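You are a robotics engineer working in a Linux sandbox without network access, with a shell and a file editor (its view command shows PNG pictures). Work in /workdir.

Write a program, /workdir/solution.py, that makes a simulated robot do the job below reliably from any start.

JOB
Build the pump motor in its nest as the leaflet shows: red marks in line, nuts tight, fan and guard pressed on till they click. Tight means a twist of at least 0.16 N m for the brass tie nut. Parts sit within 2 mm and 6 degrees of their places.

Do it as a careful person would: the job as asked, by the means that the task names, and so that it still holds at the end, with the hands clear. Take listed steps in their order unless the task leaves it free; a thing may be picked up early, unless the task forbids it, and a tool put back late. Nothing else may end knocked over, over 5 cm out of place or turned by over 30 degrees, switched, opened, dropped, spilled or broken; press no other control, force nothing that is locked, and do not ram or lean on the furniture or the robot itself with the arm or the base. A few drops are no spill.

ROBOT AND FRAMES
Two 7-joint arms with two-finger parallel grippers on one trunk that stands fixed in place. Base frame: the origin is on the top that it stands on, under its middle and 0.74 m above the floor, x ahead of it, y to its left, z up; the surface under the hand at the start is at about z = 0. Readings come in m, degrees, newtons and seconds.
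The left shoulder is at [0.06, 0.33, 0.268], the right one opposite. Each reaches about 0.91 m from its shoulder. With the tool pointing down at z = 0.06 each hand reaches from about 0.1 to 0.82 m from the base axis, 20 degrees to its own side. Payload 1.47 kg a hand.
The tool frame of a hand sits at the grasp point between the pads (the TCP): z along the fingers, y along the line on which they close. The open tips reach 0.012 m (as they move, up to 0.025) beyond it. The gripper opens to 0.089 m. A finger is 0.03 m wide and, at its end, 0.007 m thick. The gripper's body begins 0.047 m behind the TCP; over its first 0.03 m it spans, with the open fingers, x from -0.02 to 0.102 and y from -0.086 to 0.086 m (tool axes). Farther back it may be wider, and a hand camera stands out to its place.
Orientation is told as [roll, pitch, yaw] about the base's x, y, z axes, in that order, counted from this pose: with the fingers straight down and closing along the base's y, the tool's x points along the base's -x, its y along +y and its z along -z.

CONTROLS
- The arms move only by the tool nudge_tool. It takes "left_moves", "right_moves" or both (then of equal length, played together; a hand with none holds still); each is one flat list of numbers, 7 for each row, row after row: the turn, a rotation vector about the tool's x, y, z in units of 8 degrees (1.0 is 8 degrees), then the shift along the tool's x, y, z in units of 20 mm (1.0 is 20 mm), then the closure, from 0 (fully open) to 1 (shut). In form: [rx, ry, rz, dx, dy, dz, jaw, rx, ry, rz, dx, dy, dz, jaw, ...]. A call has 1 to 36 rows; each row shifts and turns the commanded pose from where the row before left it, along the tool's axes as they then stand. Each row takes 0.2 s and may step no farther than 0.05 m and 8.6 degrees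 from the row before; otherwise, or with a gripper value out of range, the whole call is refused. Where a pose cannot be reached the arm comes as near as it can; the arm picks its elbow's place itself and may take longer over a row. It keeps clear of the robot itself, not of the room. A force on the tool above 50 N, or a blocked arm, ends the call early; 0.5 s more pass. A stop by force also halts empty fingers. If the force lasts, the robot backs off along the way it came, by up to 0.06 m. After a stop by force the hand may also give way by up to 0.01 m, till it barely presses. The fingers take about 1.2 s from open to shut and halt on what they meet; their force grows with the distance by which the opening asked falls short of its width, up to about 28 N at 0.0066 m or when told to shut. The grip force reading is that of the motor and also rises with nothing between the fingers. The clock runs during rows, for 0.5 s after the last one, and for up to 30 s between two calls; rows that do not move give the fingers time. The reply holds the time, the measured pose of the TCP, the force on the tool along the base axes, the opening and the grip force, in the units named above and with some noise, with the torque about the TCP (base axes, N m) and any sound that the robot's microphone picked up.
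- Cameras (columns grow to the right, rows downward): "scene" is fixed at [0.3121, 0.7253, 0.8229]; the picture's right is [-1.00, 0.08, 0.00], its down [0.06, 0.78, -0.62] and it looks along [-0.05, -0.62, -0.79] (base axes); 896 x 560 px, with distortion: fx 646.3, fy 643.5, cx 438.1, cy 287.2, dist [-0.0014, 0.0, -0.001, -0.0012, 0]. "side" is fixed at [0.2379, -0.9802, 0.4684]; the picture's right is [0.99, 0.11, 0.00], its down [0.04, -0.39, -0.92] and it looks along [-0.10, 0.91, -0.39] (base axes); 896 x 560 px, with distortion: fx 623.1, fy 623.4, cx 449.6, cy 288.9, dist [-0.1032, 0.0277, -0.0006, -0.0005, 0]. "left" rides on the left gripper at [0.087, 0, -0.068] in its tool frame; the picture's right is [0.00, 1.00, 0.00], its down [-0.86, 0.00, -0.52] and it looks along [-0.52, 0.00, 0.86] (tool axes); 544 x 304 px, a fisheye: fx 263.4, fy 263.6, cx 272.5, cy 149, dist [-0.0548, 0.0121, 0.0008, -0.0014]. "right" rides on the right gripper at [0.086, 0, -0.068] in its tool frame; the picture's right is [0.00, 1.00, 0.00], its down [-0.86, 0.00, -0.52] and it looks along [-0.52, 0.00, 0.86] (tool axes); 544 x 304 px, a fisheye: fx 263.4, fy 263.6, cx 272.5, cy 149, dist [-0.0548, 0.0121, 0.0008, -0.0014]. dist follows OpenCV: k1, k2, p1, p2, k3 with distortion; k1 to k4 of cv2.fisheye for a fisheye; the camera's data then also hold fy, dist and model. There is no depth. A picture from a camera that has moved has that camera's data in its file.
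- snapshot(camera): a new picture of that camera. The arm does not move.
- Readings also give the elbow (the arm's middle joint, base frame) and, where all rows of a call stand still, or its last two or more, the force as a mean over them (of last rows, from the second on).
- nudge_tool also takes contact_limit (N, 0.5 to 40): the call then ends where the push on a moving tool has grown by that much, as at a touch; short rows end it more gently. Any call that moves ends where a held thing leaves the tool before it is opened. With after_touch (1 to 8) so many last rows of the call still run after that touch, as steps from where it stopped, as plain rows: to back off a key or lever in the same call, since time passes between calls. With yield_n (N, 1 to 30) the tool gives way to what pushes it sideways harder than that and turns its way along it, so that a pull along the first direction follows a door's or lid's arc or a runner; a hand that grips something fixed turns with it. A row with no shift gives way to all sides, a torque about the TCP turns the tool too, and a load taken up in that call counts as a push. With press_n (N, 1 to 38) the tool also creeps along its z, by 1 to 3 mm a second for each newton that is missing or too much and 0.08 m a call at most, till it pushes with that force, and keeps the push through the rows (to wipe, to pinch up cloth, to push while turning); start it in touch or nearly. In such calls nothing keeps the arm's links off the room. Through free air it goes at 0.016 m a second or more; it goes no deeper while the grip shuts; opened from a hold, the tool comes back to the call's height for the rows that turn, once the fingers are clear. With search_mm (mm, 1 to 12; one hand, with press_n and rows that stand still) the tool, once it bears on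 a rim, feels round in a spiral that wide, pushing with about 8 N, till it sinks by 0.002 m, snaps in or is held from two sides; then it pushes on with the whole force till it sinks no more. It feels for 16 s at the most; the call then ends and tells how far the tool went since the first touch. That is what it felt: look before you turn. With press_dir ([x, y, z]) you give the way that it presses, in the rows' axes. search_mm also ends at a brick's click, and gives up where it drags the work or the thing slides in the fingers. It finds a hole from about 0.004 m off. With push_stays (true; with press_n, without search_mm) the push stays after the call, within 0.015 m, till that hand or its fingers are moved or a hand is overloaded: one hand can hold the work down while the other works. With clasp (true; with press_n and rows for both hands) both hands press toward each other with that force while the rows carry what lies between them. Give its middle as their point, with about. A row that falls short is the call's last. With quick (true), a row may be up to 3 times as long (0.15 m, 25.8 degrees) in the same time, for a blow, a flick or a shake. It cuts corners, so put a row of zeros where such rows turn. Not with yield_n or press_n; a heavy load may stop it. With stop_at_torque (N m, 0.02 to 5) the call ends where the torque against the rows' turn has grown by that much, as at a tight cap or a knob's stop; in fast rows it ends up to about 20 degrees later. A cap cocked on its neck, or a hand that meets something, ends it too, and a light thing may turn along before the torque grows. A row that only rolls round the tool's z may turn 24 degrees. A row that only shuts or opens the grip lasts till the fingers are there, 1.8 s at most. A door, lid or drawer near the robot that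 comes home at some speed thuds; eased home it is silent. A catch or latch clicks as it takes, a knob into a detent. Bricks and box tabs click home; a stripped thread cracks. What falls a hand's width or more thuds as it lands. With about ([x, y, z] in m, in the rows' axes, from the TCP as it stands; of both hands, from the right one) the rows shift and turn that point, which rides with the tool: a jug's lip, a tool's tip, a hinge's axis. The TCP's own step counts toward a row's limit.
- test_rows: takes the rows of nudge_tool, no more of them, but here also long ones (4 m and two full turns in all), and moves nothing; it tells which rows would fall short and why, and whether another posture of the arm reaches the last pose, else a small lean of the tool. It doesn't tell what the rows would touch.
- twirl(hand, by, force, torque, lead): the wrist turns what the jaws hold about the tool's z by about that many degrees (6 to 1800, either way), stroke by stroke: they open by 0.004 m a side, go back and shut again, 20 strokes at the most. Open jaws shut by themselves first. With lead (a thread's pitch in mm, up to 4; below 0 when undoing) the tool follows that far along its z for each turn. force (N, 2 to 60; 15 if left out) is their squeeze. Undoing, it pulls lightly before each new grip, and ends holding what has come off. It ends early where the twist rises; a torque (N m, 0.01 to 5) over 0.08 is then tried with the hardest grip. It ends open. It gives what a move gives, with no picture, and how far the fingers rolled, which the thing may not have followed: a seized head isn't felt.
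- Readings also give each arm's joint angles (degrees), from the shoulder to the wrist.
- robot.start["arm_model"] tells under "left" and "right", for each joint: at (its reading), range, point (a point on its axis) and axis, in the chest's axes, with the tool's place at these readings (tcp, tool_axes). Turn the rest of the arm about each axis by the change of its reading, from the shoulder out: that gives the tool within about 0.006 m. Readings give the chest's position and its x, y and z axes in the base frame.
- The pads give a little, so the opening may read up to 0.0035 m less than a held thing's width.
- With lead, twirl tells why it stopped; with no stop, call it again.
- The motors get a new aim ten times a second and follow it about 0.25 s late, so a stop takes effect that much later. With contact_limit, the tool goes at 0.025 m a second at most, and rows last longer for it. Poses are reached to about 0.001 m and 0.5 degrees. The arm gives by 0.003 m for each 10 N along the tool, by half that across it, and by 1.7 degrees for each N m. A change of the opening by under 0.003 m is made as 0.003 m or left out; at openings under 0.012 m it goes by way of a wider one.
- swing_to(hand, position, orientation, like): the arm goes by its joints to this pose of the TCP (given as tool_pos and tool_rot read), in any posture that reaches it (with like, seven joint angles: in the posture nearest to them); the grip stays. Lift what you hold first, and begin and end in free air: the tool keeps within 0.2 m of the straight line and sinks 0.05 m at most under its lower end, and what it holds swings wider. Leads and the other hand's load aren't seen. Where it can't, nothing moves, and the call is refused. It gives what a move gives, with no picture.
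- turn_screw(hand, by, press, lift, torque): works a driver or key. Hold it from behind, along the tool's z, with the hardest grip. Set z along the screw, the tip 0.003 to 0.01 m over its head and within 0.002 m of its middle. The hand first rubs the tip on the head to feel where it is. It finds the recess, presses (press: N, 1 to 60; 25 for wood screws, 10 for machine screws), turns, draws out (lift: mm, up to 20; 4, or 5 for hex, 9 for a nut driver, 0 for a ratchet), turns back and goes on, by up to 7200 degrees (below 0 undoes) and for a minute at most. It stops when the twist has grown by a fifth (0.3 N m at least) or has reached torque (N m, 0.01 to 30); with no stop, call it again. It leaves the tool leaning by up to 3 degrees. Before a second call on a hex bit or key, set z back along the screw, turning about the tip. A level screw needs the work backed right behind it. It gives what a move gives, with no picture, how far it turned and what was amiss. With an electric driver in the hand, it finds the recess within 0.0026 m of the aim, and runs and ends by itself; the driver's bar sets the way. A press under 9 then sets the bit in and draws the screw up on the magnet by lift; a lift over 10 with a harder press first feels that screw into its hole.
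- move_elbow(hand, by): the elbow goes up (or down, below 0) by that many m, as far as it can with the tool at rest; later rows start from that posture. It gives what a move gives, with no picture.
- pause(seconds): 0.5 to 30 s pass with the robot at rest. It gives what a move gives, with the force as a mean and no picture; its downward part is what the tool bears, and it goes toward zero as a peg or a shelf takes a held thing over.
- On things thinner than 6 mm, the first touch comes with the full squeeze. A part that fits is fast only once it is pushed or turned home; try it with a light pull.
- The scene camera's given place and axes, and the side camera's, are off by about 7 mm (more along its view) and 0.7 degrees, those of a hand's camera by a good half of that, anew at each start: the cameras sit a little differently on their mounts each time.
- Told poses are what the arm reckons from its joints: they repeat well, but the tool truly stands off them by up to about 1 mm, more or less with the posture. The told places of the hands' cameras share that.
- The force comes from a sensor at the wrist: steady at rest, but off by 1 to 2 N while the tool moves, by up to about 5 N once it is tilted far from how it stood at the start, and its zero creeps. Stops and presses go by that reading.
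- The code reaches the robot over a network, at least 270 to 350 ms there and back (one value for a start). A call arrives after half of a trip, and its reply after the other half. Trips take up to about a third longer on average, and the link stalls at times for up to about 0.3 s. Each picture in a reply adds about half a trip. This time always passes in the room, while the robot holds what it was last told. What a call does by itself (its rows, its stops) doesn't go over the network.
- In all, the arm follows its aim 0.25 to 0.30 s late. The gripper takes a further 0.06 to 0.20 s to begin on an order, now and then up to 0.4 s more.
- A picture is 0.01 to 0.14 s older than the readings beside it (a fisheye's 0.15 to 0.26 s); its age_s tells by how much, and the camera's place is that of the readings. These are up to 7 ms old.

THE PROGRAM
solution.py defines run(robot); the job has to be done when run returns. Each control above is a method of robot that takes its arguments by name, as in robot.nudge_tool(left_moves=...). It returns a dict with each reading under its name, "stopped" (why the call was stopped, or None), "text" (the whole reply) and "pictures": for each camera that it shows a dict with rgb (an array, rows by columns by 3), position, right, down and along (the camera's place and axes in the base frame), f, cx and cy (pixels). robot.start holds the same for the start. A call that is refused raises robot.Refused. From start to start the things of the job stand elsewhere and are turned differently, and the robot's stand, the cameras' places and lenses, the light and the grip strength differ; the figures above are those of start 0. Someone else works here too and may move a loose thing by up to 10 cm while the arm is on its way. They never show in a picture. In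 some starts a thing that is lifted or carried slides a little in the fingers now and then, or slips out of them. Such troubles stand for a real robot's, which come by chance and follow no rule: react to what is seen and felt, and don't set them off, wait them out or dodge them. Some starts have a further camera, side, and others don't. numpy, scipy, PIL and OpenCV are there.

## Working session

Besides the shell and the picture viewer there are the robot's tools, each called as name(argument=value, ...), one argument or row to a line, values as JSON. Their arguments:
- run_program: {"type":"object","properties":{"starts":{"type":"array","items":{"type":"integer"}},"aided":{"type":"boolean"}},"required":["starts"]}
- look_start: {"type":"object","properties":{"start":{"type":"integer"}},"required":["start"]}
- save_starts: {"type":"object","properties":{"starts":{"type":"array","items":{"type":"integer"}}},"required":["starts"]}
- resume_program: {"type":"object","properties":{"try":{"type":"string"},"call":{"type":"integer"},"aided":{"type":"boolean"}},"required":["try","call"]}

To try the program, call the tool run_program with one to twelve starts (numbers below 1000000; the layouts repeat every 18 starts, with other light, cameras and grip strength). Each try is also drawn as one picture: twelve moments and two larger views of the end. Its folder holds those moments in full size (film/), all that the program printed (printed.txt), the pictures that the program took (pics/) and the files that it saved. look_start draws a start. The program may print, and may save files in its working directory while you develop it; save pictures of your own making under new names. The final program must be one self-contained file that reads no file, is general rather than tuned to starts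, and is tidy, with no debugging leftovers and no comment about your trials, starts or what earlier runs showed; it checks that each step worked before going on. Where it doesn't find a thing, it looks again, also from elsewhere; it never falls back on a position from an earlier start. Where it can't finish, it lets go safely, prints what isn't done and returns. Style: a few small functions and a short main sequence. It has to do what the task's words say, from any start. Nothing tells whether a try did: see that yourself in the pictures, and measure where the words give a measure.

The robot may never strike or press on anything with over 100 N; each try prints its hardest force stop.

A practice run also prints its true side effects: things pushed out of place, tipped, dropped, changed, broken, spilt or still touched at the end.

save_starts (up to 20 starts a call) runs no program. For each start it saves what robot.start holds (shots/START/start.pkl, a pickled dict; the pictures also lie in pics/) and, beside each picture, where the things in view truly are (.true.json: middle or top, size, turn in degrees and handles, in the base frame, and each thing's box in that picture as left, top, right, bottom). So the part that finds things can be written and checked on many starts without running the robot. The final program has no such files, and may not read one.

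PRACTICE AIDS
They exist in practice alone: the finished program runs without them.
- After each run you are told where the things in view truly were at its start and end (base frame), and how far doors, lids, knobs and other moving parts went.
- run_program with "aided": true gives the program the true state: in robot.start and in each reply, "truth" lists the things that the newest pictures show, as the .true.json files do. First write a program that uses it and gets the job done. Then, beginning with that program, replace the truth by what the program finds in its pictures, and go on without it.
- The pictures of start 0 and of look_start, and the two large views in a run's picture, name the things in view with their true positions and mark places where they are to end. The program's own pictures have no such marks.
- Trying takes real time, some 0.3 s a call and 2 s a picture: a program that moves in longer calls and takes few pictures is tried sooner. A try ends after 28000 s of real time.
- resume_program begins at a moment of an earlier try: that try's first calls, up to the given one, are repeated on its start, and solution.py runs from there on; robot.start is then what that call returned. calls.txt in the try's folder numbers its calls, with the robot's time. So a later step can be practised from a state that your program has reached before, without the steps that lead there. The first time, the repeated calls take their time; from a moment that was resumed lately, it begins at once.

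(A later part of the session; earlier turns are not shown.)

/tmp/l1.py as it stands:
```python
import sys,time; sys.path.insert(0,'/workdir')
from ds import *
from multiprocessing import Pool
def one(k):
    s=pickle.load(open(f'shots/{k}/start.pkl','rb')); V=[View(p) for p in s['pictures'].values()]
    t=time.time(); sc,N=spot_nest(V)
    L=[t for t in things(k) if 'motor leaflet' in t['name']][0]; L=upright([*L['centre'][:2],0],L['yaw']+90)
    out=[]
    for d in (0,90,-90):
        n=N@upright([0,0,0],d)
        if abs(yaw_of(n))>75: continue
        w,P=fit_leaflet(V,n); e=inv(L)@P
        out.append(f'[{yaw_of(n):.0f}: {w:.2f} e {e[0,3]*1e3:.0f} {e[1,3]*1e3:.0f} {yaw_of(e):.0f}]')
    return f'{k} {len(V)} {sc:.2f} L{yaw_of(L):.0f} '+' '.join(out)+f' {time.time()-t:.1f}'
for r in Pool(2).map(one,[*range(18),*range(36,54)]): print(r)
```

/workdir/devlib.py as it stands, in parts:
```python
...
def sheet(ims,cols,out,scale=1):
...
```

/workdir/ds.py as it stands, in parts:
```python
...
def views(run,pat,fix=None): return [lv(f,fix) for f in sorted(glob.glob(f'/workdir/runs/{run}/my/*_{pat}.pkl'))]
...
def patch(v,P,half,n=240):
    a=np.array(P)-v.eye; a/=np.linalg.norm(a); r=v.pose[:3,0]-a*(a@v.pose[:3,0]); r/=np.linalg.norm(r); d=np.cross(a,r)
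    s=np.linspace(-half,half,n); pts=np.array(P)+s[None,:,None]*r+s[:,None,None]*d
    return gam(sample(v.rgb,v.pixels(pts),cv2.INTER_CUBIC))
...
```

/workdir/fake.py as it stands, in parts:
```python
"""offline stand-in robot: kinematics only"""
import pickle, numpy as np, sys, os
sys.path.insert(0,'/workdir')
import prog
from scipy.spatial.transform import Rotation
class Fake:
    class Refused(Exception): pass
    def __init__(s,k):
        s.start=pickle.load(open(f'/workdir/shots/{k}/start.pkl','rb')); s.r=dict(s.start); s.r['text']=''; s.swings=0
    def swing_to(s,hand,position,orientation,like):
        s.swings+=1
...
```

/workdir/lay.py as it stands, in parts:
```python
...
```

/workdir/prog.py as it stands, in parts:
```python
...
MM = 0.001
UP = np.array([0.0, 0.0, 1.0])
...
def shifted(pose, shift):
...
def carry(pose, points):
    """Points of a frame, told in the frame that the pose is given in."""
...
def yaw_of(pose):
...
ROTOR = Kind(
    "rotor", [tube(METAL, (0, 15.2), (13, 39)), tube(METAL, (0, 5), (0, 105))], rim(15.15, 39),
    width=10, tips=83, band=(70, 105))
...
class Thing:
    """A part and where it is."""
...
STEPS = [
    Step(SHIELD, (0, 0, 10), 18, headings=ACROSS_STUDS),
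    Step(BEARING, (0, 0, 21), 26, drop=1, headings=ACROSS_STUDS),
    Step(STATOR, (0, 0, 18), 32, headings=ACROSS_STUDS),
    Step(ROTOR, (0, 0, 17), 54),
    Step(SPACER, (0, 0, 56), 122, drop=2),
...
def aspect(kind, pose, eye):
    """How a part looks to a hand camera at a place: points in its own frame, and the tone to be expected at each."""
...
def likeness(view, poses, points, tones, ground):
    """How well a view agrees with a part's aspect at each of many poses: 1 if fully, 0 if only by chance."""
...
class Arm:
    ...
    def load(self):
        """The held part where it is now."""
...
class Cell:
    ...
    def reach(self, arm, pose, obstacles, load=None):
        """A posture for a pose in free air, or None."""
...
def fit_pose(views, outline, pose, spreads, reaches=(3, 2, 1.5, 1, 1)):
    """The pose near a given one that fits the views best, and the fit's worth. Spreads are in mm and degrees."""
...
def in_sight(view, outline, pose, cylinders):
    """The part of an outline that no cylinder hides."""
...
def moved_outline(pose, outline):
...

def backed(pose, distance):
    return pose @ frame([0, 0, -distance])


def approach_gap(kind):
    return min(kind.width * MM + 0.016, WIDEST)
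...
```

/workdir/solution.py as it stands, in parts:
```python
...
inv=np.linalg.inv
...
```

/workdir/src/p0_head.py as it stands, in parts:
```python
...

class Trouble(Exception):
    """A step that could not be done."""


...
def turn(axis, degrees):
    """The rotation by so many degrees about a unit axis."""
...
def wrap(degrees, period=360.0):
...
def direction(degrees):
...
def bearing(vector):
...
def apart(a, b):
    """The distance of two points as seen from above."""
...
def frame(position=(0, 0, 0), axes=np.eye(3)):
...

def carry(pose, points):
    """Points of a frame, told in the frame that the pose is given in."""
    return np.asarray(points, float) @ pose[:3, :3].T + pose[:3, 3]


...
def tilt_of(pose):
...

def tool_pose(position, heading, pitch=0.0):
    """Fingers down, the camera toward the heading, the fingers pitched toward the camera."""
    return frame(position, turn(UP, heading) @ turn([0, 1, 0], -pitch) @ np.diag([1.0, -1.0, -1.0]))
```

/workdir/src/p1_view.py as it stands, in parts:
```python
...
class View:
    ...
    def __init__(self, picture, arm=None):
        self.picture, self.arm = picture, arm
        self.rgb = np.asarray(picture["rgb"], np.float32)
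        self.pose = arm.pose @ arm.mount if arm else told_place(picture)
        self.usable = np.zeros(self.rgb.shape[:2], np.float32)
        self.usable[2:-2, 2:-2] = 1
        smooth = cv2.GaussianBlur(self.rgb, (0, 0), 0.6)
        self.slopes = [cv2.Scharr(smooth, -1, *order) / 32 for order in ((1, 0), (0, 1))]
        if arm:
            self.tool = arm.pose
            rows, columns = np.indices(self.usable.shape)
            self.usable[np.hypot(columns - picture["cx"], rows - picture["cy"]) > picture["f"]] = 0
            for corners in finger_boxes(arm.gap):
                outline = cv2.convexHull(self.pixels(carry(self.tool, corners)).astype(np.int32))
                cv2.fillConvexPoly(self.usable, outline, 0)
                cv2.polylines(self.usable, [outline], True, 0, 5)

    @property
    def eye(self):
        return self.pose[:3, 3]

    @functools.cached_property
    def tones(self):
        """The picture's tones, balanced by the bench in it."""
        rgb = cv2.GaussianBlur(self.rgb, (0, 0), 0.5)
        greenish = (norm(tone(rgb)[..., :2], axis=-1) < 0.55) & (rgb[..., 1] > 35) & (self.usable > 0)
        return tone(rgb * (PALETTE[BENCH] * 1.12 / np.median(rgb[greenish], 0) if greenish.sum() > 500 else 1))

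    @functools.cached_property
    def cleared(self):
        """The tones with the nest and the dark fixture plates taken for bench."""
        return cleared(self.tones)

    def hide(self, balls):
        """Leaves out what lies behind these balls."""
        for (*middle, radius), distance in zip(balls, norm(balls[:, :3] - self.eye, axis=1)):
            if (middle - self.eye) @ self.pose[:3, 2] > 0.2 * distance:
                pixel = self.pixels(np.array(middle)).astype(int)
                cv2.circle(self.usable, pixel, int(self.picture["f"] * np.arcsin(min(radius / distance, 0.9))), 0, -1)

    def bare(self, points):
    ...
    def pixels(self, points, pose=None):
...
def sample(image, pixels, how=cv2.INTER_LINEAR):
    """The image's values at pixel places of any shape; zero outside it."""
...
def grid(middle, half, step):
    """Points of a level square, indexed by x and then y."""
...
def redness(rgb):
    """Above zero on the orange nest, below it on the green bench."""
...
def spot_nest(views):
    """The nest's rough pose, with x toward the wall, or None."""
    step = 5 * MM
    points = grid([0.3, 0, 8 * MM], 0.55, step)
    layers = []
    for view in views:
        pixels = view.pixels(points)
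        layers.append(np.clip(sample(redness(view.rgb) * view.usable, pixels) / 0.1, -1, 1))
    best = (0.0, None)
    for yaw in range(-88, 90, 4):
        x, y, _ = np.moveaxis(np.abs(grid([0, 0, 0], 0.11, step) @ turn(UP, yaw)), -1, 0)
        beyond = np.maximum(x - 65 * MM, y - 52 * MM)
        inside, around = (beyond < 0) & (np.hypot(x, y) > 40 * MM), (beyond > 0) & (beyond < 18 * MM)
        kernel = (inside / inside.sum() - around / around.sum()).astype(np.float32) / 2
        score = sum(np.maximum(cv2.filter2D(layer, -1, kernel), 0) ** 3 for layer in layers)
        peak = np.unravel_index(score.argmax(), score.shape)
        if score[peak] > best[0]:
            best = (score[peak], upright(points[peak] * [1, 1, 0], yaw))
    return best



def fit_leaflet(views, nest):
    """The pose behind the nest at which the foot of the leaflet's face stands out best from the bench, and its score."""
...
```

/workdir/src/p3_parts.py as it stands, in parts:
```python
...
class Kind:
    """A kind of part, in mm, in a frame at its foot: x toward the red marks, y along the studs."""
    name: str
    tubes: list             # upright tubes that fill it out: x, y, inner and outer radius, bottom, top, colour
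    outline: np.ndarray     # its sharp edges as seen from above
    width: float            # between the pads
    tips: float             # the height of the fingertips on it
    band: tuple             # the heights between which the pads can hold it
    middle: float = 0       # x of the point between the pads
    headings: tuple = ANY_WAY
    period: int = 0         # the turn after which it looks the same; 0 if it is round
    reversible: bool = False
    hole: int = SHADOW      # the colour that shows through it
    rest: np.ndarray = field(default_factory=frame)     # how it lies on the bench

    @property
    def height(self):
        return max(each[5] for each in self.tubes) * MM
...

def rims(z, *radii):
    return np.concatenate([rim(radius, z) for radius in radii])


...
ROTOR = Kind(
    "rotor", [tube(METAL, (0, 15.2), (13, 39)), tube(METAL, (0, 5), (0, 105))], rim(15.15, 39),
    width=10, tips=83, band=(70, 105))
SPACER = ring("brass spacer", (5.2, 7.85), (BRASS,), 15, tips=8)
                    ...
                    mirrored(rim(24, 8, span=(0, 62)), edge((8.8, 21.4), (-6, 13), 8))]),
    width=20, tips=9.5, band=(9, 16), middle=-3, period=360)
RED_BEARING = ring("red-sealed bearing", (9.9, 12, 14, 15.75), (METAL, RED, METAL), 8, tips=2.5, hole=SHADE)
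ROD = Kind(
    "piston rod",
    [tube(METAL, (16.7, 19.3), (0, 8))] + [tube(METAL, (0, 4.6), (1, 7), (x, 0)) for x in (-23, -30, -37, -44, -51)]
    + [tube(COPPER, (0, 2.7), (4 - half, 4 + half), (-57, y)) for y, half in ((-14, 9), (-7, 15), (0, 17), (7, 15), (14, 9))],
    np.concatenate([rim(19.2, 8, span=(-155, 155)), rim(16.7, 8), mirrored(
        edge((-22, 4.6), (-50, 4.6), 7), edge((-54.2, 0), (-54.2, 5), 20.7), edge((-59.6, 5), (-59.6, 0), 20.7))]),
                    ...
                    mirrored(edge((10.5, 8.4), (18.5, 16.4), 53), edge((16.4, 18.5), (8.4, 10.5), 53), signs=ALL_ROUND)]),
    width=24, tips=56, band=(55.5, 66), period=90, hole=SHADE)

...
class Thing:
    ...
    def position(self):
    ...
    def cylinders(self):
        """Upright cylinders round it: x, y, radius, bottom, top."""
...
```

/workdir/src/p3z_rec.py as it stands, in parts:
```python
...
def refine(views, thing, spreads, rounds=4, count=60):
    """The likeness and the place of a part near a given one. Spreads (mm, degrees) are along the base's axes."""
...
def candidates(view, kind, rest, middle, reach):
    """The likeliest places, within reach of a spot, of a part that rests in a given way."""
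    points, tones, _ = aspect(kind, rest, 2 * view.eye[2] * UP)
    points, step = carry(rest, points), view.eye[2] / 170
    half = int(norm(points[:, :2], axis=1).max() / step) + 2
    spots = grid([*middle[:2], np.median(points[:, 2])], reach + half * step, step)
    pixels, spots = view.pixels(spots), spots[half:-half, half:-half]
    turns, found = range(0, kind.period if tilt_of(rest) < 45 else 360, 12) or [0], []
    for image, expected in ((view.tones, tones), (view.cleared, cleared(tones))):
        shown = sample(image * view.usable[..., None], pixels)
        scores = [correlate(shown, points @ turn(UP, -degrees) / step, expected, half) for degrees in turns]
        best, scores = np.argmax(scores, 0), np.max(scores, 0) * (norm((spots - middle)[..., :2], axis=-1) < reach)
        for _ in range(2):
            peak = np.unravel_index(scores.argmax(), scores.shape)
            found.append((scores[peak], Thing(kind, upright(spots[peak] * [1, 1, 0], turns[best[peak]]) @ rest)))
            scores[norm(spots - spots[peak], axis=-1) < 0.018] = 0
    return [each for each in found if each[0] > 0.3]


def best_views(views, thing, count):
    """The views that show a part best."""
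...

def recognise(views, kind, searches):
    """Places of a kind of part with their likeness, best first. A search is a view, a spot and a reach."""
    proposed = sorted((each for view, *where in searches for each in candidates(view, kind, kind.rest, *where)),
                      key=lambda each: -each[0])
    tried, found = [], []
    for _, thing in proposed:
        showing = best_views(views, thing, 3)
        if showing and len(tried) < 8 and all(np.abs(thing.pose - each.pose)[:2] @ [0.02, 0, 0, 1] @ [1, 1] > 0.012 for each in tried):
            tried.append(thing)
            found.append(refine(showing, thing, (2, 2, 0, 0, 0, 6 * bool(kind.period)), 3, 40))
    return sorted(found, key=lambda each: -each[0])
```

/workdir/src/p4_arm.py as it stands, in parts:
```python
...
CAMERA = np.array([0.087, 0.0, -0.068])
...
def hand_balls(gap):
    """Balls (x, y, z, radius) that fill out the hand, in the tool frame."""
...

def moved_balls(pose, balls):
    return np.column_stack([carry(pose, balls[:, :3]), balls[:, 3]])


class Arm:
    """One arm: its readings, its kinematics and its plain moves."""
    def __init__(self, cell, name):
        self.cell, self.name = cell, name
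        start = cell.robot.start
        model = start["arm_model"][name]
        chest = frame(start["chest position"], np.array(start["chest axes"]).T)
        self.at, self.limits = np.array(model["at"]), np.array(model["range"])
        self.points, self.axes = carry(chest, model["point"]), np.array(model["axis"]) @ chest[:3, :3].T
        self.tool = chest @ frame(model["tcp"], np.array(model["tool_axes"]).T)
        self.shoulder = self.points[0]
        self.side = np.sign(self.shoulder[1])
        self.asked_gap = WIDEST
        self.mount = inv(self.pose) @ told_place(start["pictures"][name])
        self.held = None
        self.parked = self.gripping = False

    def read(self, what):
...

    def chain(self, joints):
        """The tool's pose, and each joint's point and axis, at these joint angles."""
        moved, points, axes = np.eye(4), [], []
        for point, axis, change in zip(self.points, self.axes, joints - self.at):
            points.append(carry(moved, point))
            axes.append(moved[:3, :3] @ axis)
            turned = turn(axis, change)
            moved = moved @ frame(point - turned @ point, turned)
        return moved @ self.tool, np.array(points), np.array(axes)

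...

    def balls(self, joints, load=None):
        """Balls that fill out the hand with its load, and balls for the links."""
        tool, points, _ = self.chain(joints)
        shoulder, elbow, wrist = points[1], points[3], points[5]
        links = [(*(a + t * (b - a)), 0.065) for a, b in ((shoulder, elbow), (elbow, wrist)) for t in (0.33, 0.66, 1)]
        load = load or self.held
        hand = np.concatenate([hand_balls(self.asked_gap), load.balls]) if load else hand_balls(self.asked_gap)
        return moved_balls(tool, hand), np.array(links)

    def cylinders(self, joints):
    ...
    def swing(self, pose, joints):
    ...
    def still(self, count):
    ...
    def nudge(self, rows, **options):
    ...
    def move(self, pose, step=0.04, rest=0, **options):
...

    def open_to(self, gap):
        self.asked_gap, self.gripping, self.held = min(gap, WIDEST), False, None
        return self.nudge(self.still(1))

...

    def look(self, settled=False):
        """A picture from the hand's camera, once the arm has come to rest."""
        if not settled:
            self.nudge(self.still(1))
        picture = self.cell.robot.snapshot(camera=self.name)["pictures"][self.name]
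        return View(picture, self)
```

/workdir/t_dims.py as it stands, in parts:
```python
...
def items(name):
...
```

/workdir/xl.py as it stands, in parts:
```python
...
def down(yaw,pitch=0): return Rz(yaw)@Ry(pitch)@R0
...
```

```bash
cd /workdir && sed -i "s/for p in s\['pictures'\].values()\]/for n,p in s['pictures'].items() if n!='side']/" /tmp/l1.py && python /tmp/l1.py | awk '{printf "%s%s", $0, (NR%2? "   |  ":"\n")}'
```

```text
0 3 0.39 L13 [0: 2.09 e 4 2 0] 0.9   |  1 3 0.37 L1 [0: 2.93 e 2 2 1] 0.9
2 3 0.37 L-41 [-44: 2.28 e -0 8 0] [46: 0.29 e -116 417 141] 0.9   |  3 3 0.58 L-44 [-44: 2.17 e 4 -4 -0] [46: 0.11 e -165 504 96] 1.0
4 3 0.51 L16 [0: 2.93 e 7 -0 -0] 0.9   |  5 3 0.43 L-42 [-44: 2.77 e -4 -6 1] [46: 0.74 e 11 217 -8] 0.9
6 3 0.38 L8 [0: 2.89 e -3 -5 1] 0.9   |  7 3 0.32 L-1 [0: 2.33 e 2 -1 0] 0.8
8 3 0.46 L-10 [0: 2.34 e 4 -0 1] 0.9   |  9 3 0.47 L3 [0: 2.90 e -4 -7 -1] 0.9
10 3 0.36 L36 [-44: 0.43 e 38 -351 -86] [46: 2.25 e -3 2 1] 0.9   |  11 3 0.61 L6 [0: 2.51 e 3 6 -1] 0.8
12 3 0.36 L-1 [0: 2.38 e -8 1 0] 0.8   |  13 3 0.50 L-40 [-44: 2.08 e 5 -2 -1] [46: 0.14 e -362 383 102] 0.9
14 3 0.24 L3 [0: 2.31 e -5 2 1] 0.9   |  15 3 0.48 L6 [0: 2.56 e 0 -7 -1] 0.8
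16 3 0.32 L49 [44: 1.59 e 8 -3 -1] [-46: 0.15 e -340 -281 -75] 0.9   |  17 3 0.51 L-2 [0: 2.56 e 3 6 -1] 0.8
36 3 0.50 L13 [0: 2.73 e 3 -7 -0] 0.8   |  37 3 0.33 L1 [0: 2.12 e 1 -2 -1] 0.9
38 3 0.24 L-41 [-48: 2.25 e -3 12 1] [42: 0.09 e -207 270 112] 0.9   |  39 3 0.51 L-44 [-44: 1.78 e -9 10 -0] [46: 0.32 e -126 466 88] 0.9
40 3 0.25 L16 [0: 2.07 e 0 -11 -0] 0.8   |  41 3 0.45 L-42 [-44: 2.59 e 5 3 1] [46: 0.12 e -369 243 114] 0.9
42 3 0.49 L8 [0: 1.91 e 0 -7 -0] 0.8   |  43 3 0.38 L-1 [0: 2.83 e -0 -0 1] 0.8
44 3 0.74 L-10 [0: 2.96 e -5 4 0] 0.8   |  45 3 0.20 L3 [0: 2.86 e 1 1 -0] 0.8
46 3 0.58 L36 [44: 2.35 e 1 -5 1] [-46: 0.24 e -41 -370 -88] 0.8   |  47 3 0.46 L6 [-2: 2.49 e -4 9 1] 0.8
48 3 0.32 L-1 [0: 2.44 e -5 11 0] 0.8   |  49 3 0.39 L-40 [-44: 1.77 e 4 6 0] [46: 0.35 e -269 463 89] 0.8
50 3 0.22 L3 [-2: 1.83 e -1 3 -1] 0.8   |  51 3 0.63 L6 [0: 1.64 e 8 0 0] 0.9
52 3 0.58 L49 [44: 2.34 e -2 -4 -1] [-46: 0.11 e -486 -255 -104] 0.9   |  53 3 0.52 L-2 [0: 2.81 e -3 7 -0] 0.9
```

```bash
cd /workdir && cat > /tmp/m1.py <<'E'
import sys,time,re; sys.path.insert(0,'/workdir')
from ds import *
from prog import *
from fake import Fake
run='012_start17'
class U(pickle.Unpickler):
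    def find_class(s,m,n):
        if m=='prog': return type(n,(),{})
        return super().find_class(m,n)
n,c=U(open(f'runs/{run}/my/ck_3.pkl','rb')).load()
fix={a.name+'_mount':a.mount for a in c.arms}; M0=c.motor; nest=c.nest
pickle.dump((fix,M0,nest),open('/tmp/fix12.pkl','wb'))
ims=[]
for i,step in enumerate(STEPS):
    v=views(run,f's{i}after',fix)[0]
    P=M0@step.seat
    ims.append(patch(v,carry(P,[0,0,step.kind.height]),0.06,260))
sheet(ims,5,'v/a.png')
E
python /tmp/m1.py
```

```text
(no output)
```

View /workdir/v/a.png

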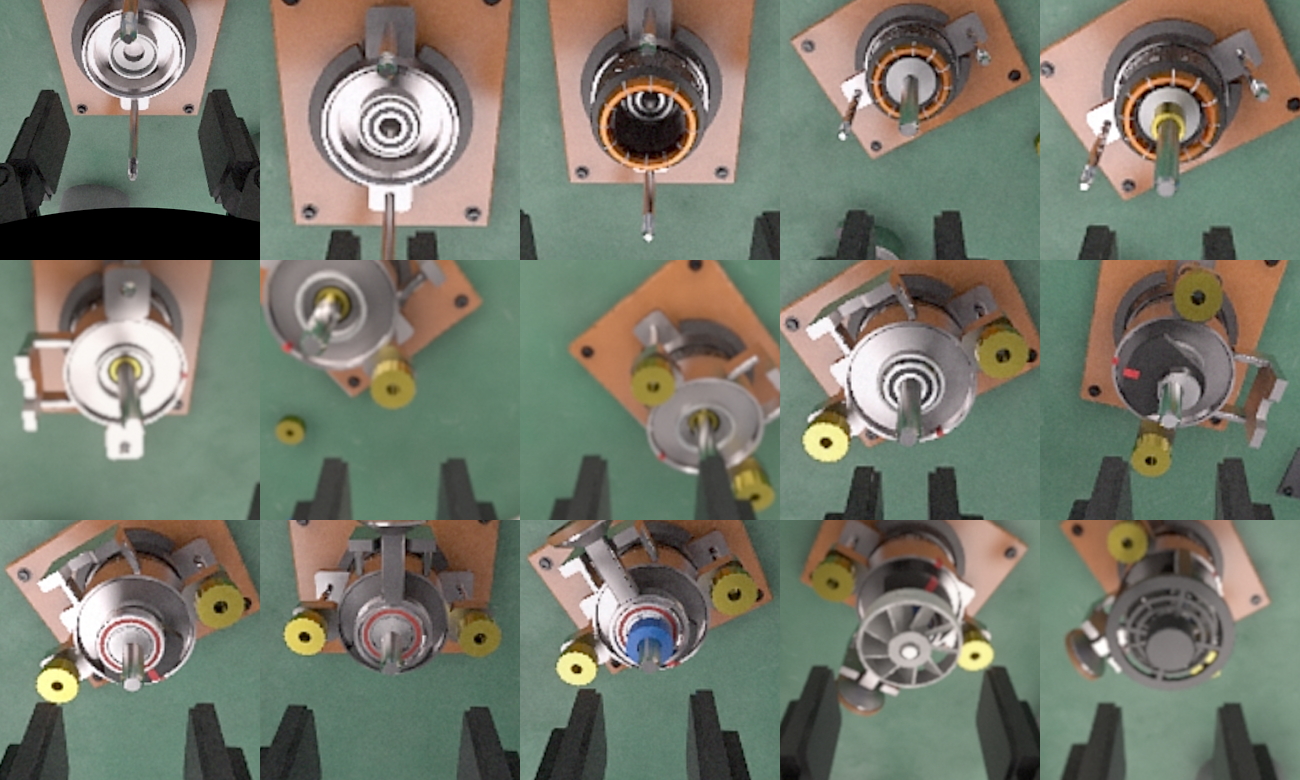

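```bash
cd /workdir && cat > /tmp/m2.py <<'E'
import sys,time,re; sys.path.insert(0,'/workdir')
from ds import *
run='012_start17'
fix,M0,nest=pickle.load(open('/tmp/fix12.pkl','rb'))
def outl(view,M,n,last,load):
    built=[Thing(s.kind,M@s.seat) for s in STEPS[:n]]; out=[]
    for i,t in enumerate(built):
        if i in last:
            hid=np.concatenate([e.cylinders for e in built[i+1:]]+[e.cylinders for e in built[:i] if e.kind is ROTOR][:0]+load+[np.array([[9,9,.01,0,0.01]])])
            out.append(moved_outline(STEPS[i].seat,in_sight(view,t.kind.outline,t.pose,hid)))
    return np.concatenate(out)
for i,step in enumerate(STEPS):
    v=views(run,f's{i}after',fix)[0]; row=f'{i:2d} {v.hand[0]} '
    for last in (range(15),[j for j in range(15) if (j>=5 or i<5)]):
        P,w=fit_pose([v],outl(v,M0,i+1,last,[]),M0,(1.5,1.5,0.3,0.01,0.01,1.5)); D=inv(M0)@P
        row+=f'| {D[0,3]*1e3:5.2f} {D[1,3]*1e3:5.2f} {yaw_of(D):5.1f} w{w:.2f} '
    row+='||'
    for dz in (0,3,6):
        S=P@shifted(step.seat,dz*MM*UP)
        Q,w=fit_pose([v],step.kind.outline,S,(0.4,0.4,1,0.05,0.05,2 if step.kind.period else 0.01),(1.5,1,1)); D=inv(S)@Q
        l=likeness(v,S[None],*aspect(step.kind,S,v.eye))[0]
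        row+=f' {(D[:3,3]*1e3).round(1)} y{yaw_of(D):.1f} w{w:.2f} l{l:.2f}' if dz==0 else f' / z{D[2,3]*1e3:.1f} w{w:.2f}'
    print(row)
E
python /tmp/m2.py
```

```text
 0 r |  0.25 -0.22  -0.5 w0.45 |  0.25 -0.22  -0.5 w0.45 || [ 0.  -0.2 -0.2] y-0.0 w0.46 l0.33 / z-0.1 w0.36 / z-0.4 w0.25
 1 r |  0.15  0.85  -0.1 w0.65 |  0.15  0.85  -0.1 w0.65 || [ 0.1 -0.  -0.4] y-0.0 w0.89 l0.12 / z0.3 w0.30 / z-0.3 w0.48
 2 r | -0.78  0.42  -0.5 w0.61 | -0.78  0.42  -0.5 w0.61 || [-0.1  0.1  0.1] y0.0 w0.56 l0.20 / z-0.4 w0.33 / z-0.2 w0.19
 3 r | -0.57 -0.44  -0.2 w0.68 | -0.57 -0.44  -0.2 w0.68 || [ 0.3 -0.2  0.2] y0.0 w0.87 l0.37 / z-1.2 w0.86 / z-1.8 w0.63
 4 r | -0.83 -0.16  -0.2 w0.60 | -0.83 -0.16  -0.2 w0.60 || [-0.1 -0.1  0.1] y-0.0 w0.54 l0.26 / z0.2 w0.36 / z-0.3 w0.41
 5 l |  0.23 -0.35   0.6 w0.29 |  0.25 -0.07   0.3 w0.29 || [ 0.  -0.2 -0.3] y0.1 w0.30 l0.24 / z0.0 w0.31 / z-0.5 w0.26
 6 l | -0.60  0.47   1.2 w0.54 | -0.59  0.51   1.1 w0.55 || [0.2 0.1 0. ] y-0.0 w0.76 l0.76 / z-1.7 w0.72 / z0.0 w0.08
 7 l | -1.02 -0.07   0.2 w0.23 | -0.95  0.06   0.3 w0.26 || [-0.1 -0.1 -0.4] y-0.0 w0.23 l0.43 / z-0.0 w0.06 / z0.2 w0.05
 8 r | -0.92  0.63  -0.6 w0.61 | -0.94  0.68  -0.5 w0.64 || [ 0.4 -0.1 -0.5] y0.0 w0.72 l0.03 / z-0.7 w0.35 / z-0.2 w0.42
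 9 r | -0.87  0.08  -0.5 w0.54 | -0.89  0.10  -0.5 w0.55 || [-0.1 -0.  -0.2] y0.6 w0.54 l0.29 / z0.1 w0.27 / z0.0 w0.25
10 r | -0.65  0.42   0.2 w0.42 | -0.48  0.26   0.2 w0.39 || [ 0.2 -0.2  0.1] y0.0 w0.46 l0.22 / z0.0 w0.38 / z-0.4 w0.37
11 r | -0.83  0.48  -0.6 w0.44 | -0.80  0.48  -0.6 w0.44 || [ 0.  -0.   0.5] y0.1 w0.47 l0.19 / z-0.7 w0.32 / z-0.3 w0.38
12 r | -0.81  0.44  -0.7 w0.50 | -0.88  0.50  -0.7 w0.51 || [-0.2  0.  -0.4] y0.0 w0.46 l0.14 / z0.0 w0.29 / z-0.0 w0.24
13 l | -0.54 -0.12  -0.1 w0.39 | -0.39 -0.00   0.1 w0.36 || [-0.2 -0.1 -0.4] y-0.0 w0.45 l0.18 / z0.0 w0.23 / z-0.1 w0.15
14 l |  0.01 -0.38   0.6 w0.40 |  0.08 -0.34   0.7 w0.41 || [0.1 0.  0.5] y-0.0 w0.34 l0.16 / z-0.5 w0.32 / z-0.3 w0.20
```

```bash
cd /workdir && cat > /tmp/m3.py <<'E'
import sys,time,re; sys.path.insert(0,'/workdir')
from ds import *
for run in ('012_start17','012_start6'):
  R={'left':[],'right':[]}
  for f in sorted(glob.glob(f'runs/{run}/my/0*.pkl')):
    d=pickle.load(open(f,'rb')); g=np.asarray(d['picture']['rgb'],np.float32).mean(-1)[20:200,150:400]
    def gr(s):
        b=cv2.GaussianBlur(g,(0,0),s); return np.hypot(cv2.Scharr(b,-1,1,0),cv2.Scharr(b,-1,0,1))
    a,b=gr(0.6),gr(2.0); m=b>np.percentile(b,97)
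    R[d['camera']].append(f"{d['tag']}:{np.percentile(a,99.5)/np.percentile(b,99.5):.1f}")
  for k,v in R.items(): print(run,k,' '.join(v[:60]))
print({k:v for k,v in d['picture'].items() if k!='rgb'})
E
python /tmp/m3.py
```

```text
012_start17 left calleft0:1.7 calleft1:1.7 calleft2:1.9 calleft3:1.7 calleft4:1.7 calleft5:1.7 s5top:2.0 s5pre:1.7 s5held:1.6 s5aside:1.5 s5aside:1.5 s5aside:1.5 s5aside:1.6 s5aside:1.5 s5aside:1.7 s5aside:1.5 s5top:1.8 s5pre:1.8 s5held:1.4 s5off:1.6 s5hov:1.6 s5in:1.6 s5after:1.8 s6top:1.4 s6pre:1.6 s6held:1.6 s6aside:1.5 s6top:1.6 s6pre:1.5 s6held:1.7 s6off:1.9 s6hov:1.8 s6in:1.6 s6in:1.7 s6in:1.7 s6after:1.6 s7top:1.4 s7pre:1.5 s7held:1.6 s7off:1.8 s7hov:1.7 s7in:1.6 s7in:1.7 s7in:1.7 s7after:1.9 s13top:1.9 s13pre:1.8 s13held:1.7 s13off:1.8 s13hov:1.8 s13in:1.5 s13after:1.8 s14top:1.6 s14pre:1.7 s14held:1.9 s14off:2.0 s14hov:1.7 s14in:1.8 s14after:1.9
012_start17 right calright0:2.0 calright1:2.0 calright2:2.1 calright3:2.1 calright4:2.0 calright5:2.0 s0top:2.5 s0pre:2.4 s0held:2.2 s0off:2.2 s0hov:2.2 s0in:2.2 s0after:2.5 s1top:1.8 s1pre:2.7 s1held:2.3 s1off:2.5 s1hov:2.6 s1in:2.4 s1in:2.4 s1after:2.7 s2top:2.6 s2pre:2.1 s2held:2.4 s2off:2.1 s2hov:2.8 s2in:1.9 s2after:2.8 s3top:2.2 s3pre:2.0 s3held:2.0 s3off:2.1 s3hov:2.1 s3in:2.3 s3after:2.3 s4top:1.9 s4pre:2.1 s4held:1.9 s4off:2.1 s4hov:2.3 s4in:2.3 s4after:2.4 s8top:2.7 s8pre:2.3 s8held:2.2 s8aside:2.3 s8top:1.8 s8pre:2.6 s8held:2.3 s8off:2.5 s8hov:2.5 s8in:2.3 s8in:2.1 s8after:2.6 s9top:1.9 s9pre:2.0 s9held:2.0 s9aside:1.9 s9aside:2.0 s9aside:1.9
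012_start6 left calleft0:2.0 calleft1:2.0 calleft2:2.0 calleft3:2.1 calleft4:1.9 calleft5:2.0 s10top:3.0 s10pre:2.6 s10held:2.5 s10aside:2.9 s10top:1.7 s10pre:2.8 s10held:2.3 s10off:2.3 s10hov:2.3 s10in:2.3 s10after:2.3 s12top:1.7 s12pre:1.8 s12held:1.9 s12aside:1.6 s12aside:1.6 s12top:1.8 s12pre:1.8 s12held:1.9 s12off:2.2 s12hov:2.3 s12in:2.4 s12after:2.3 s13top:2.2 s13pre:2.2 s13held:2.0 s13off:2.1 s13hov:2.3 s13in:2.4 s13after:2.2 s14top:2.0 s14pre:2.3 s14held:2.3 s14off:2.4 s14hov:2.3 s14in:2.2 s14after:2.2
012_start6 right calright0:1.8 calright1:1.8 calright2:2.0 calright3:1.9 calright4:1.8 calright5:1.7 s0top:1.8 s0pre:2.0 s0held:1.8 s0off:1.9 s0hov:1.9 s0in:1.8 s0after:2.1 s1top:2.6 s1pre:2.2 s1held:2.1 s1off:2.1 s1hov:2.2 s1in:2.2 s1in:2.0 s1after:2.3 s2top:2.4 s2pre:1.9 s2held:1.8 s2off:1.8 s2hov:2.4 s2in:1.7 s2after:2.3 s3top:1.6 s3pre:1.9 s3held:2.0 s3off:1.9 s3hov:1.9 s3in:2.0 s3after:2.0 s4top:1.7 s4pre:1.8 s4held:1.6 s4off:1.8 s4hov:2.0 s4in:2.2 s4after:2.0 s5top:1.9 s5pre:1.9 s5held:1.8 s5aside:1.7 s5aside:1.8 s5aside:1.8 s5aside:1.7 s5top:1.6 s5pre:2.0 s5held:1.4 s5off:1.7 s5hov:1.8 s5in:1.7 s5after:2.0 s6top:1.6 s6pre:1.8 s6held:1.7 s6off:2.0
{'position': array([ 0.3012, -0.186 ,  0.2865]), 'right': array([-0.859 , -0.5119,  0.0039]), 'down': array([-0.4352,  0.7342,  0.5211]), 'along': array([-0.2697,  0.446 , -0.8535]), 'f': 263.4, 'cx': 272.5, 'cy': 149.0, 'fy': 263.6, 'dist': array([-0.0548,  0.0121,  0.0008, -0.0014]), 'model': 'fisheye', 'age_s': 0.242}
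```

```bash
cd /workdir && cp -r src src_old2 && python - <<'E'
import re
def sub(f,a,b):
    s=open(f).read(); assert s.count(a)==1,(f,a,s.count(a)); open(f,'w').write(s.replace(a,b))
f='src/p0_head.py'
sub(f,'''class Trouble(Exception):
    """A step that could not be done."""
''','''class Mishap(Exception):
    """Something went otherwise than planned; the step can be tried again."""


class Trouble(Exception):
    """The job can't go on."""
''')
sub(f,'''def carry(pose, points):''','''def backed(pose, distance):
    return pose @ frame([0, 0, -distance])


def carry(pose, points):''')
sub(f,'''def tool_pose(''','''def lean_of(up):
    """The pitch of a hand from the way up as told in its own frame."""
    return float(np.degrees(np.arctan2(up[0], -up[2])))


def tool_pose(''')
f='src/p1_view.py'
sub(f,'''        self.rgb = np.asarray(picture["rgb"], np.float32)
''','''        self.rgb = np.asarray(picture["rgb"])
''')
sub(f,'''        smooth = cv2.GaussianBlur(self.rgb, (0, 0), 0.6)
        self.slopes = [cv2.Scharr(smooth, -1, *order) / 32 for order in ((1, 0), (0, 1))]
''','')
sub(f,'''    @functools.cached_property
    def tones(self):''','''    def blurred(self, pixels):
        return cv2.GaussianBlur(self.rgb.astype(np.float32), (0, 0), pixels)

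    @functools.cached_property
    def slopes(self):
        return [cv2.Scharr(self.blurred(0.6), -1, *order) / 32 for order in ((1, 0), (0, 1))]

    @functools.cached_property
    def tones(self):''')
sub(f,'rgb = cv2.GaussianBlur(self.rgb, (0, 0), 0.5)','rgb = self.blurred(0.5)')
sub(f,'''        for (*middle, radius), distance in zip(balls, norm(balls[:, :3] - self.eye, axis=1)):
            if (middle - self.eye) @ self.pose[:3, 2] > 0.2 * distance:
                pixel = self.pixels(np.array(middle)).astype(int)
                cv2.circle(self.usable, pixel, int(self.picture["f"] * np.arcsin(min(radius / distance, 0.9))), 0, -1)
''','''        distances = norm(balls[:, :3] - self.eye, axis=1)
        ahead = (balls[:, :3] - self.eye) @ self.pose[:3, 2] > 0.2 * distances
        sizes = self.picture["f"] * np.arcsin(np.minimum(balls[:, 3] / distances, 0.9))
        for pixel, size in zip(self.pixels(balls[ahead, :3]), sizes[ahead]):
            cv2.circle(self.usable, np.round(pixel).astype(int), round(size), 0, -1)
''')
sub(f,'redness(view.rgb)','redness(view.blurred(0.5))')
sub(f,'''    return best



def fit''','''    return best


def fit''')
f='src/p3_parts.py'
sub(f,'''    middle: float = 0       # x of the point between the pads
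''','''    ledge: float = -99      # the top of a wider portion that the fingers have to stay above
    middle: float = 0       # x of the point between the pads
''')
sub(f,'''

def rims(z, *radii):''','''
    @functools.cached_property
    def fallen(self):
        """Other ways in which it may lie: aslant on something, on its side, or upside down."""
        spins = range(0, self.period, 90) or [0]
        turns = [turn([0, 1, 0], tilt) @ turn(UP, spin) for tilt in (30, 90) for spin in spins]
        turns += [] if self.reversible else [turn([0, 1, 0], 180)]
        return [frame(-np.min(self.skin @ axes[2]) * UP, axes) for axes in turns]


def rims(z, *radii):''')
sub(f,'''rim(15.15, 39),
    width=10, tips=83, band=(70, 105))''','''np.concatenate([rim(15.15, 39), rim(4.7, 105)]),
    width=10, tips=83, band=(45, 105), ledge=44)''')
sub(f,'band=(9, 16), middle=-3','band=(9, 16), ledge=8, middle=-3')
sub(f,'band=(55.5, 66), period','band=(55, 66), ledge=54.4, period')
sub(f,'''    @functools.cached_property
    def balls(self):''','''    @property
    def flipped(self):
        return Thing(self.kind, self.pose @ frame(self.kind.tubes[0][5] * MM * UP if self.kind is ROD else self.kind.height * UP, turn([1, 0, 0], 180)))

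    @property
    def aslant(self):
        """By how many degrees it is off its usual way of lying."""
        return float(np.degrees(np.arccos(np.clip(self.pose[2, :3] @ self.kind.rest[2, :3], -1, 1))))

    @property
    def plain(self):
        """Whether it lies on the bare bench in its usual way."""
        return self.aslant < 3.5 and self.position[2] - self.kind.rest[2, 3] < 2 * MM

    @functools.cached_property
    def balls(self):''')
sub(f,'''        return Thing(self.kind, self.pose @ frame(self.kind.tubes[0][5] * MM * UP if self.kind is ROD else self.kind.height * UP, turn([1, 0, 0], 180)))
''','''        return Thing(self.kind, self.pose @ frame(sum(self.kind.band) * MM * UP, turn([1, 0, 0], 180)))
''')
f='src/p3z_rec.py'
sub(f,'range(0, kind.period if tilt_of(rest) < 45 else 360, 12) or [0]','range(0, 360 if 15 < tilt_of(rest) < 165 else kind.period, 12) or [0]')
s=open(f).read()
s=s[:s.index('def recognise(')]+'''def recognise(views, kind, rests, searches):
    """Places of a kind of part with their likeness, best first. A search is a view, a spot and a reach."""
    found = []
    for rest in rests:
        proposed = [each for view, *where in searches for each in candidates(view, kind, rest, *where)]
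        tried = []
        for _, thing in sorted(proposed, key=lambda each: -each[0]):
            showing = best_views(views, thing, 3)
            new = all(np.sum(np.abs(thing.pose - each.pose)[:2] * [0.02, 0, 0.02, 1]) > 0.012 for each in tried)
            if showing and new and len(tried) < min(2 + len(searches), 8):
                tried.append(thing)
                rock, spin = 7 * (thing.aslant > 1), 6 * (kind.period > 0 or thing.aslant > 1)
                found.append(refine(showing, thing, (2, 2, 0, rock, rock, spin), 3, 40))
    return sorted(found, key=lambda each: -each[0])
'''
open(f,'w').write(s)
f='src/p4_arm.py'
sub(f,'''def moved_balls(''','''def hand_shape(gap, load=None):
    return np.concatenate([hand_balls(round(gap, 3)), load.balls]) if load else hand_balls(round(gap, 3))


def moved_balls(''')
sub(f,'''        self.held = None
        self.parked''','''        self.held, self.way = None, []      # the part in the tool's frame; the points that lead back up to free air
        self.parked''')
sub(f,'''    def balls(self, joints, load=None):''','''    def balls(self, joints, shape=None):''')
sub(f,'''        load = load or self.held
        hand = np.concatenate([hand_balls(self.asked_gap), load.balls]) if load else hand_balls(self.asked_gap)
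        return moved_balls(tool, hand), np.array(links)
''','''        return moved_balls(tool, self.shape if shape is None else shape), np.array(links)
''')
sub(f,'''    def chain(self, joints):''','''    @property
    def shape(self):
        return hand_shape(self.asked_gap, self.held)

    def chain(self, joints):''')
sub(f,'''    def open_to(self, gap):''','''    def withdraw(self):
        """Goes back up to free air the way it came."""
        while self.way:
            for _ in range(2):
                if not self.move(frame(self.way[0], self.pose[:3, :3]), 0.015)["stopped"]:
                    break
            self.way.pop(0)

    def open_to(self, gap):''')
sub(f,'''    def look(self, settled=False):
        """A picture from the hand's camera, once the arm has come to rest."""
        if not settled:
            self.nudge(self.still(1))
''','''    def check_hold(self):
        """Notices when the held part has slipped out."""
        if self.held and self.gap < self.asked_gap - 4 * MM:
            load, held, self.held = self.load, self.held, None
            self.nudge(self.still(6))
            self.asked_gap = self.gap
            if self.gap < 3 * MM:
                self.cell.lost.append(load)
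                raise Mishap(f"the {load.kind.name} slipped out of the fingers")
            self.held = held

    def look(self):
        """A picture from the hand's camera, once the arm has come to rest."""
        self.nudge(self.still(1))
''')
E
cat > src/p5_cell.py <<'E'

# ---------------------------------------------------------------- the work cell

# Obstacles are upright cylinders: x, y, radius, bottom, top.
MAST = np.array([(0, 0, 0.049, 0, 0.085)]
                + [(x, 0, 0.031, 0.083, 0.112) for x in np.linspace(-0.085, 0.05, 6)]
                + [(0.01 - 0.18 * z, 0, 0.025, z - 0.03, z + 0.03) for z in np.arange(0.14, 0.8, 0.06)])
ARM_FOOT = np.array([(0, 0, 0.065, 0, 0.015), (0, 0, 0.05, 0, 0.2), (0, 0, 0.07, 0.2, 0.33), (-0.06, 0, 0.025, 0, 0.07)])
LEAFLET = np.array([0.193, 0.42, 0.265])
WALL_BEHIND_NEST = 0.46
LEAST_ROOM = 0.012
JOINT_SWEEP = np.radians([0.5, 0.5, 0.3, 0.4, 0.25, 0.3, 0.1])
CHART_STEP = 5 * MM
CHART = grid([0.25, 0, 0], 0.85, CHART_STEP)


def distance_to(balls, cylinders):
    """The room that is left between each ball and its nearest cylinder."""
    aside = np.hypot(balls[:, :1] - cylinders[:, 0], balls[:, 1:2] - cylinders[:, 1]) - cylinders[:, 2]
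    above = np.maximum(balls[:, 2:3] - cylinders[:, 4], cylinders[:, 3] - balls[:, 2:3])
    room = np.where((aside > 0) & (above > 0), np.hypot(aside, above), np.maximum(aside, above))
    return room.min(1) - balls[:, 3]


def filling(cylinders):
    """Balls that fill out cylinders."""
    return np.array([(x, y, z, radius) for x, y, radius, bottom, top in cylinders
                     for z in np.linspace(bottom, top, 2 + int((top - bottom) / radius))])


class Cell:
    """The robot and what it knows of the bench."""

    def __init__(self, robot):
        self.robot, self.reading = robot, robot.start
        self.arms = [Arm(self, name) for name in ("left", "right")]
        self.nest = self.leaflet = self.motor = None
        self.things = []        # the loose parts whose places are known
        self.lost = []          # where parts were last that have to be looked for
        self.done = []          # the steps that are done
        self.spoilt = []        # tool poses at which a grasp failed
        self.covered = np.ones(CHART.shape[:2], np.float32)     # 0 where the bench was seen bare

    def call(self, control, **arguments):
        self.reading = getattr(self.robot, control)(**arguments)
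        for arm in self.arms:
            arm.check_hold()
        return self.reading

    def other(self, arm):
        return self.arms[arm is self.arms[0]]

    @property
    def built(self):
        return [Thing(step.kind, self.motor @ step.seat) for step in self.done]

    @property
    def ceiling(self):
        """The height that clears every loose part, wherever it stands."""
        return max(step.kind.height for step in STEPS[min(len(self.done), len(STEPS) - 1):]) + 6 * MM

    def stand(self, arm=None):
        """Cylinders for the robot's stand, as wide as an arm has to shun it."""
        return np.concatenate([MAST] + [ARM_FOOT + [*each.shoulder[:2], (0.015 if each is arm else 0.04) * bool(arm), 0, 0]
                                        for each in self.arms])

    def obstacles(self, arm, things):
        return np.concatenate([self.stand(arm)] + [thing.cylinders for thing in things])

    def others(self, thing=None):
        return [each for each in self.things + self.built if each is not thing]

    def screen(self, view, sought=None):
        """Leaves the robot, the leaflet and the known parts out of a view, and charts the bench that it shows."""
        deep, wide, high = LEAFLET
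        face = [(deep * (up - 1) / 2, aside * wide, up * high)
                for up in np.linspace(0.06, 0.94, 12) for aside in np.linspace(-0.465, 0.465, 16)]
        view.hide(np.column_stack([carry(self.leaflet, face), np.full(len(face), 0.02)]))
        view.hide(filling(self.obstacles(None, self.others(sought) + [arm.load for arm in self.arms if arm.held])))
        for arm in self.arms:
            view.hide(arm.balls(arm.joints)[1][:6 - 2 * (arm is view.arm)])
        near = norm(CHART[..., :2] - view.eye[:2], axis=-1) < 0.65 * view.eye[2]
        bare, seen = view.bare(CHART[near])
        self.covered[near] = np.where(seen, ~bare, self.covered[near])
        return view

    def crowding(self, balls):
        """The share of the low ones among these balls that come down on something else than bare bench."""
        low = balls[balls[:, 2] - balls[:, 3] < 0.03]
        around = low[:, None, :2] + (low[:, None, 3:] + 2 * MM) * [(1, 0), (-1, 0), (0, 1), (0, -1)]
        return float(np.mean(sample(self.covered, (around - CHART[0, 0, :2])[..., ::-1] / CHART_STEP))) if len(low) else 0.0

    def room_at_wall(self, balls):
        """The room that is left to the wall and to the leaflet before it."""
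        x, y, z = carry(inv(self.leaflet), balls[:, :3]).T
        deep, wide, high = LEAFLET
        slope = (z * deep - (x + deep / 2) * high) / np.hypot(deep, high)
        leaflet = np.max([slope, np.abs(y) - wide / 2, z - high, np.abs(x) - deep / 2], 0) - 0.012
        wall = WALL_BEHIND_NEST - carry(inv(self.nest), balls[:, :3])[:, 0]
        return float(np.min(np.minimum(wall, leaflet) - balls[:, 3]))

    def room(self, arm, joints, obstacles, floor, shape=None):
        """The least room that an arm has in a posture."""
        hand, links = arm.balls(joints, shape)
        outer = np.concatenate([hand, links[3:]])
        return min(distance_to(outer, obstacles).min(), self.room_at_wall(np.concatenate([hand, links])),
                   np.min(outer[:, 2] - outer[:, 3]) - floor)

    def posture(self, arm, pose, obstacles, floor, margin, shape=None):
        """A posture for a pose with so much room all round, or None."""
        if distance_to(moved_balls(pose, arm.shape if shape is None else shape), obstacles).min() < margin:
            return None
        joints = arm.posture(pose)
        return joints if joints is not None and self.room(arm, joints, obstacles, floor, shape) >= margin else None

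    def aloft(self, arm, pose, shape=None):
        """A posture for a pose in free air, or None."""
        return self.posture(arm, pose, self.obstacles(arm, self.built), self.ceiling, LEAST_ROOM, shape)

    def route(self, arm, pose, joints):
        """Postures that lead an arm to a pose by free ways: straight, over the top, or round about."""
        other, floor = self.other(arm), self.ceiling
        obstacles = np.concatenate([self.obstacles(arm, self.built), other.cylinders(other.joints)])
        ends = [(end, self.room(arm, end, obstacles, floor) - 0.004) for end in (arm.joints, joints)]

        def free(stops, margin):
            for a, b in itertools.pairwise(stops):
                for between in np.linspace(a, b, 3 + int(np.abs(b - a) @ JOINT_SWEEP / 0.025))[1:]:
                    needed = min(margin, *(room + 0.04 * np.abs(between - end) @ JOINT_SWEEP for end, room in ends))
                    if self.room(arm, between, obstacles, floor) < needed:
                        return False
            return True

        for height in (0, 0.17, 0.22, 0.27, 0.33):
            stops = [arm.posture(shifted(end, (height - end[2, 3]) * UP))
                     for end in (arm.pose, pose) if end[2, 3] < height - 0.02]
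            stops = [arm.joints] + [stop for stop in stops if stop is not None] + [joints]
            if free(stops, 0.02):
                return stops
        trees, dice = ([[arm.joints]], [[joints]]), np.random.default_rng(0)
        for attempt in range(300):
            toward = (arm.joints[0] + dice.uniform() * (joints[0] - arm.joints[0])) * np.sign(arm.axes[0, 2])
            toward += dice.normal(0, 10 + attempt / 10)
            place = arm.shoulder * [1, 1, 0] + dice.uniform(0.14, 0.45) * direction(toward) + dice.uniform(0.17, 0.5) * UP
            stop = arm.posture(tool_pose(place, toward + dice.uniform(-160, 160)))
            margin = 0.02 if attempt < 60 else LEAST_ROOM
            if stop is None or self.room(arm, stop, obstacles, floor) < margin:
                continue
            joined = []
            for tree in trees:
                nearest = sorted(tree, key=lambda way: np.abs(way[-1] - stop).sum() + 40 * len(way))[:2]
                way = next((way for way in nearest if free([way[-1], stop], margin)), None)
                if way is not None:
                    tree.append(way + [stop])
                    joined.append(way)
            if len(joined) == 2:
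                return joined[0] + [stop] + joined[1][::-1]
        return None

    def travel(self, arm, pose, joints):
        """Swings an arm to a pose. Tells whether it got there."""
        stops = self.route(arm, pose, joints)
        if stops is None:
            return False
        try:
            for a, b in itertools.pairwise(stops):
                for stop in np.linspace(a, b, 2 + int(abs(b[0] - a[0]) / 80))[1:]:
                    if arm.swing(pose if np.allclose(stop, joints) else arm.chain(stop)[0], stop)["stopped"]:
                        return False
        except self.robot.Refused:
            return False
        return norm(arm.pose[:3, 3] - pose[:3, 3]) < 5 * MM

    def parkings(self, arm):
        """Poses and postures out of the way, as far to the arm's own side as the wall allows."""
        inward = bearing(self.nest[:3, 3] - arm.shoulder)
        for toward, radius in itertools.product((95, 70, 45, 20, 0, -20, -40), (0.42, 0.3)):
            sweep = [arm.shoulder + radius * direction(on) for on in np.linspace(inward, arm.side * toward, 8)]
            if self.room_at_wall(np.array([(x, y, 0.4, 0.09) for x, y, _ in sweep])) < 0:
                continue
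            for twist in (0, 90, -90):
                pose = tool_pose(sweep[-1] * [1, 1, 0] + 0.38 * UP, arm.side * toward + twist)
                joints = self.posture(arm, pose, self.stand(arm), self.ceiling, 0.03)
                if joints is not None:
                    yield pose, joints
                    break

    def goto(self, arm, pose, joints):
        """Parks the other arm and swings this one to a pose. Tells whether it got there."""
        other = self.other(arm)

        def apart_at(posture):
            return distance_to(np.concatenate(arm.balls(joints)), other.cylinders(posture)).min() > 0.02

        if not (other.parked and apart_at(other.joints)):
            spots = itertools.islice((spot for spot in self.parkings(other) if apart_at(spot[1])), 3)
            other.parked = any(self.travel(other, *spot) for spot in spots)
        return apart_at(other.joints) and self.travel(arm, pose, joints)

    def look_at(self, target, higher=0.0, places=None, arms=None, headings=range(0, 360, 30)):
        """A screened view of a point from as straight above as can be, or None.

        Places for the camera are: how far aside, toward where, and how much higher still."""
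        if places is None:
            places = [(0, 0, 0), (0, 0, 0.04), (0, 0, 0.1), *itertools.product((0.05, 0.1, 0.16), range(0, 360, 45), (0, 0.06))]
        options, failures = [], 0
        for arm, heading, (aside, toward, still_higher) in itertools.product(arms or self.arms, headings, places):
            eye = np.r_[target[:2], self.ceiling + 0.135 + higher + still_higher] + aside * direction(toward)
            pitch = 20 + 50 * higher + np.degrees(np.arctan2((target - eye) @ direction(heading), eye[2] - target[2]))
            roll = abs(wrap(heading - bearing(target - arm.shoulder)))
            cost = 10 * aside + 8 * still_higher + 0.3 * arm.parked + roll / 500 + abs(apart(target, arm.shoulder) - 0.38) / 2
            options.append((cost, arm, eye, tool_pose([0, 0, 0], heading, pitch)))
        for _, arm, eye, pose in sorted(options, key=lambda option: option[0]):
            pose, sight = shifted(pose, eye - carry(pose, CAMERA)), np.linspace(eye, target, 24)
            sight = np.column_stack([sight, np.full(len(sight), 0.012)])[sight[:, 2] > target[2] + 0.04]
            joints = self.aloft(arm, pose) if distance_to(sight, self.obstacles(None, self.built)).min() > 0 else None
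            if joints is None:
                continue
            if self.goto(arm, pose, joints):
                return self.screen(arm.look())
            failures += 1
            if failures == 8:
                break
        return None
E
```

```text
(no output)
```

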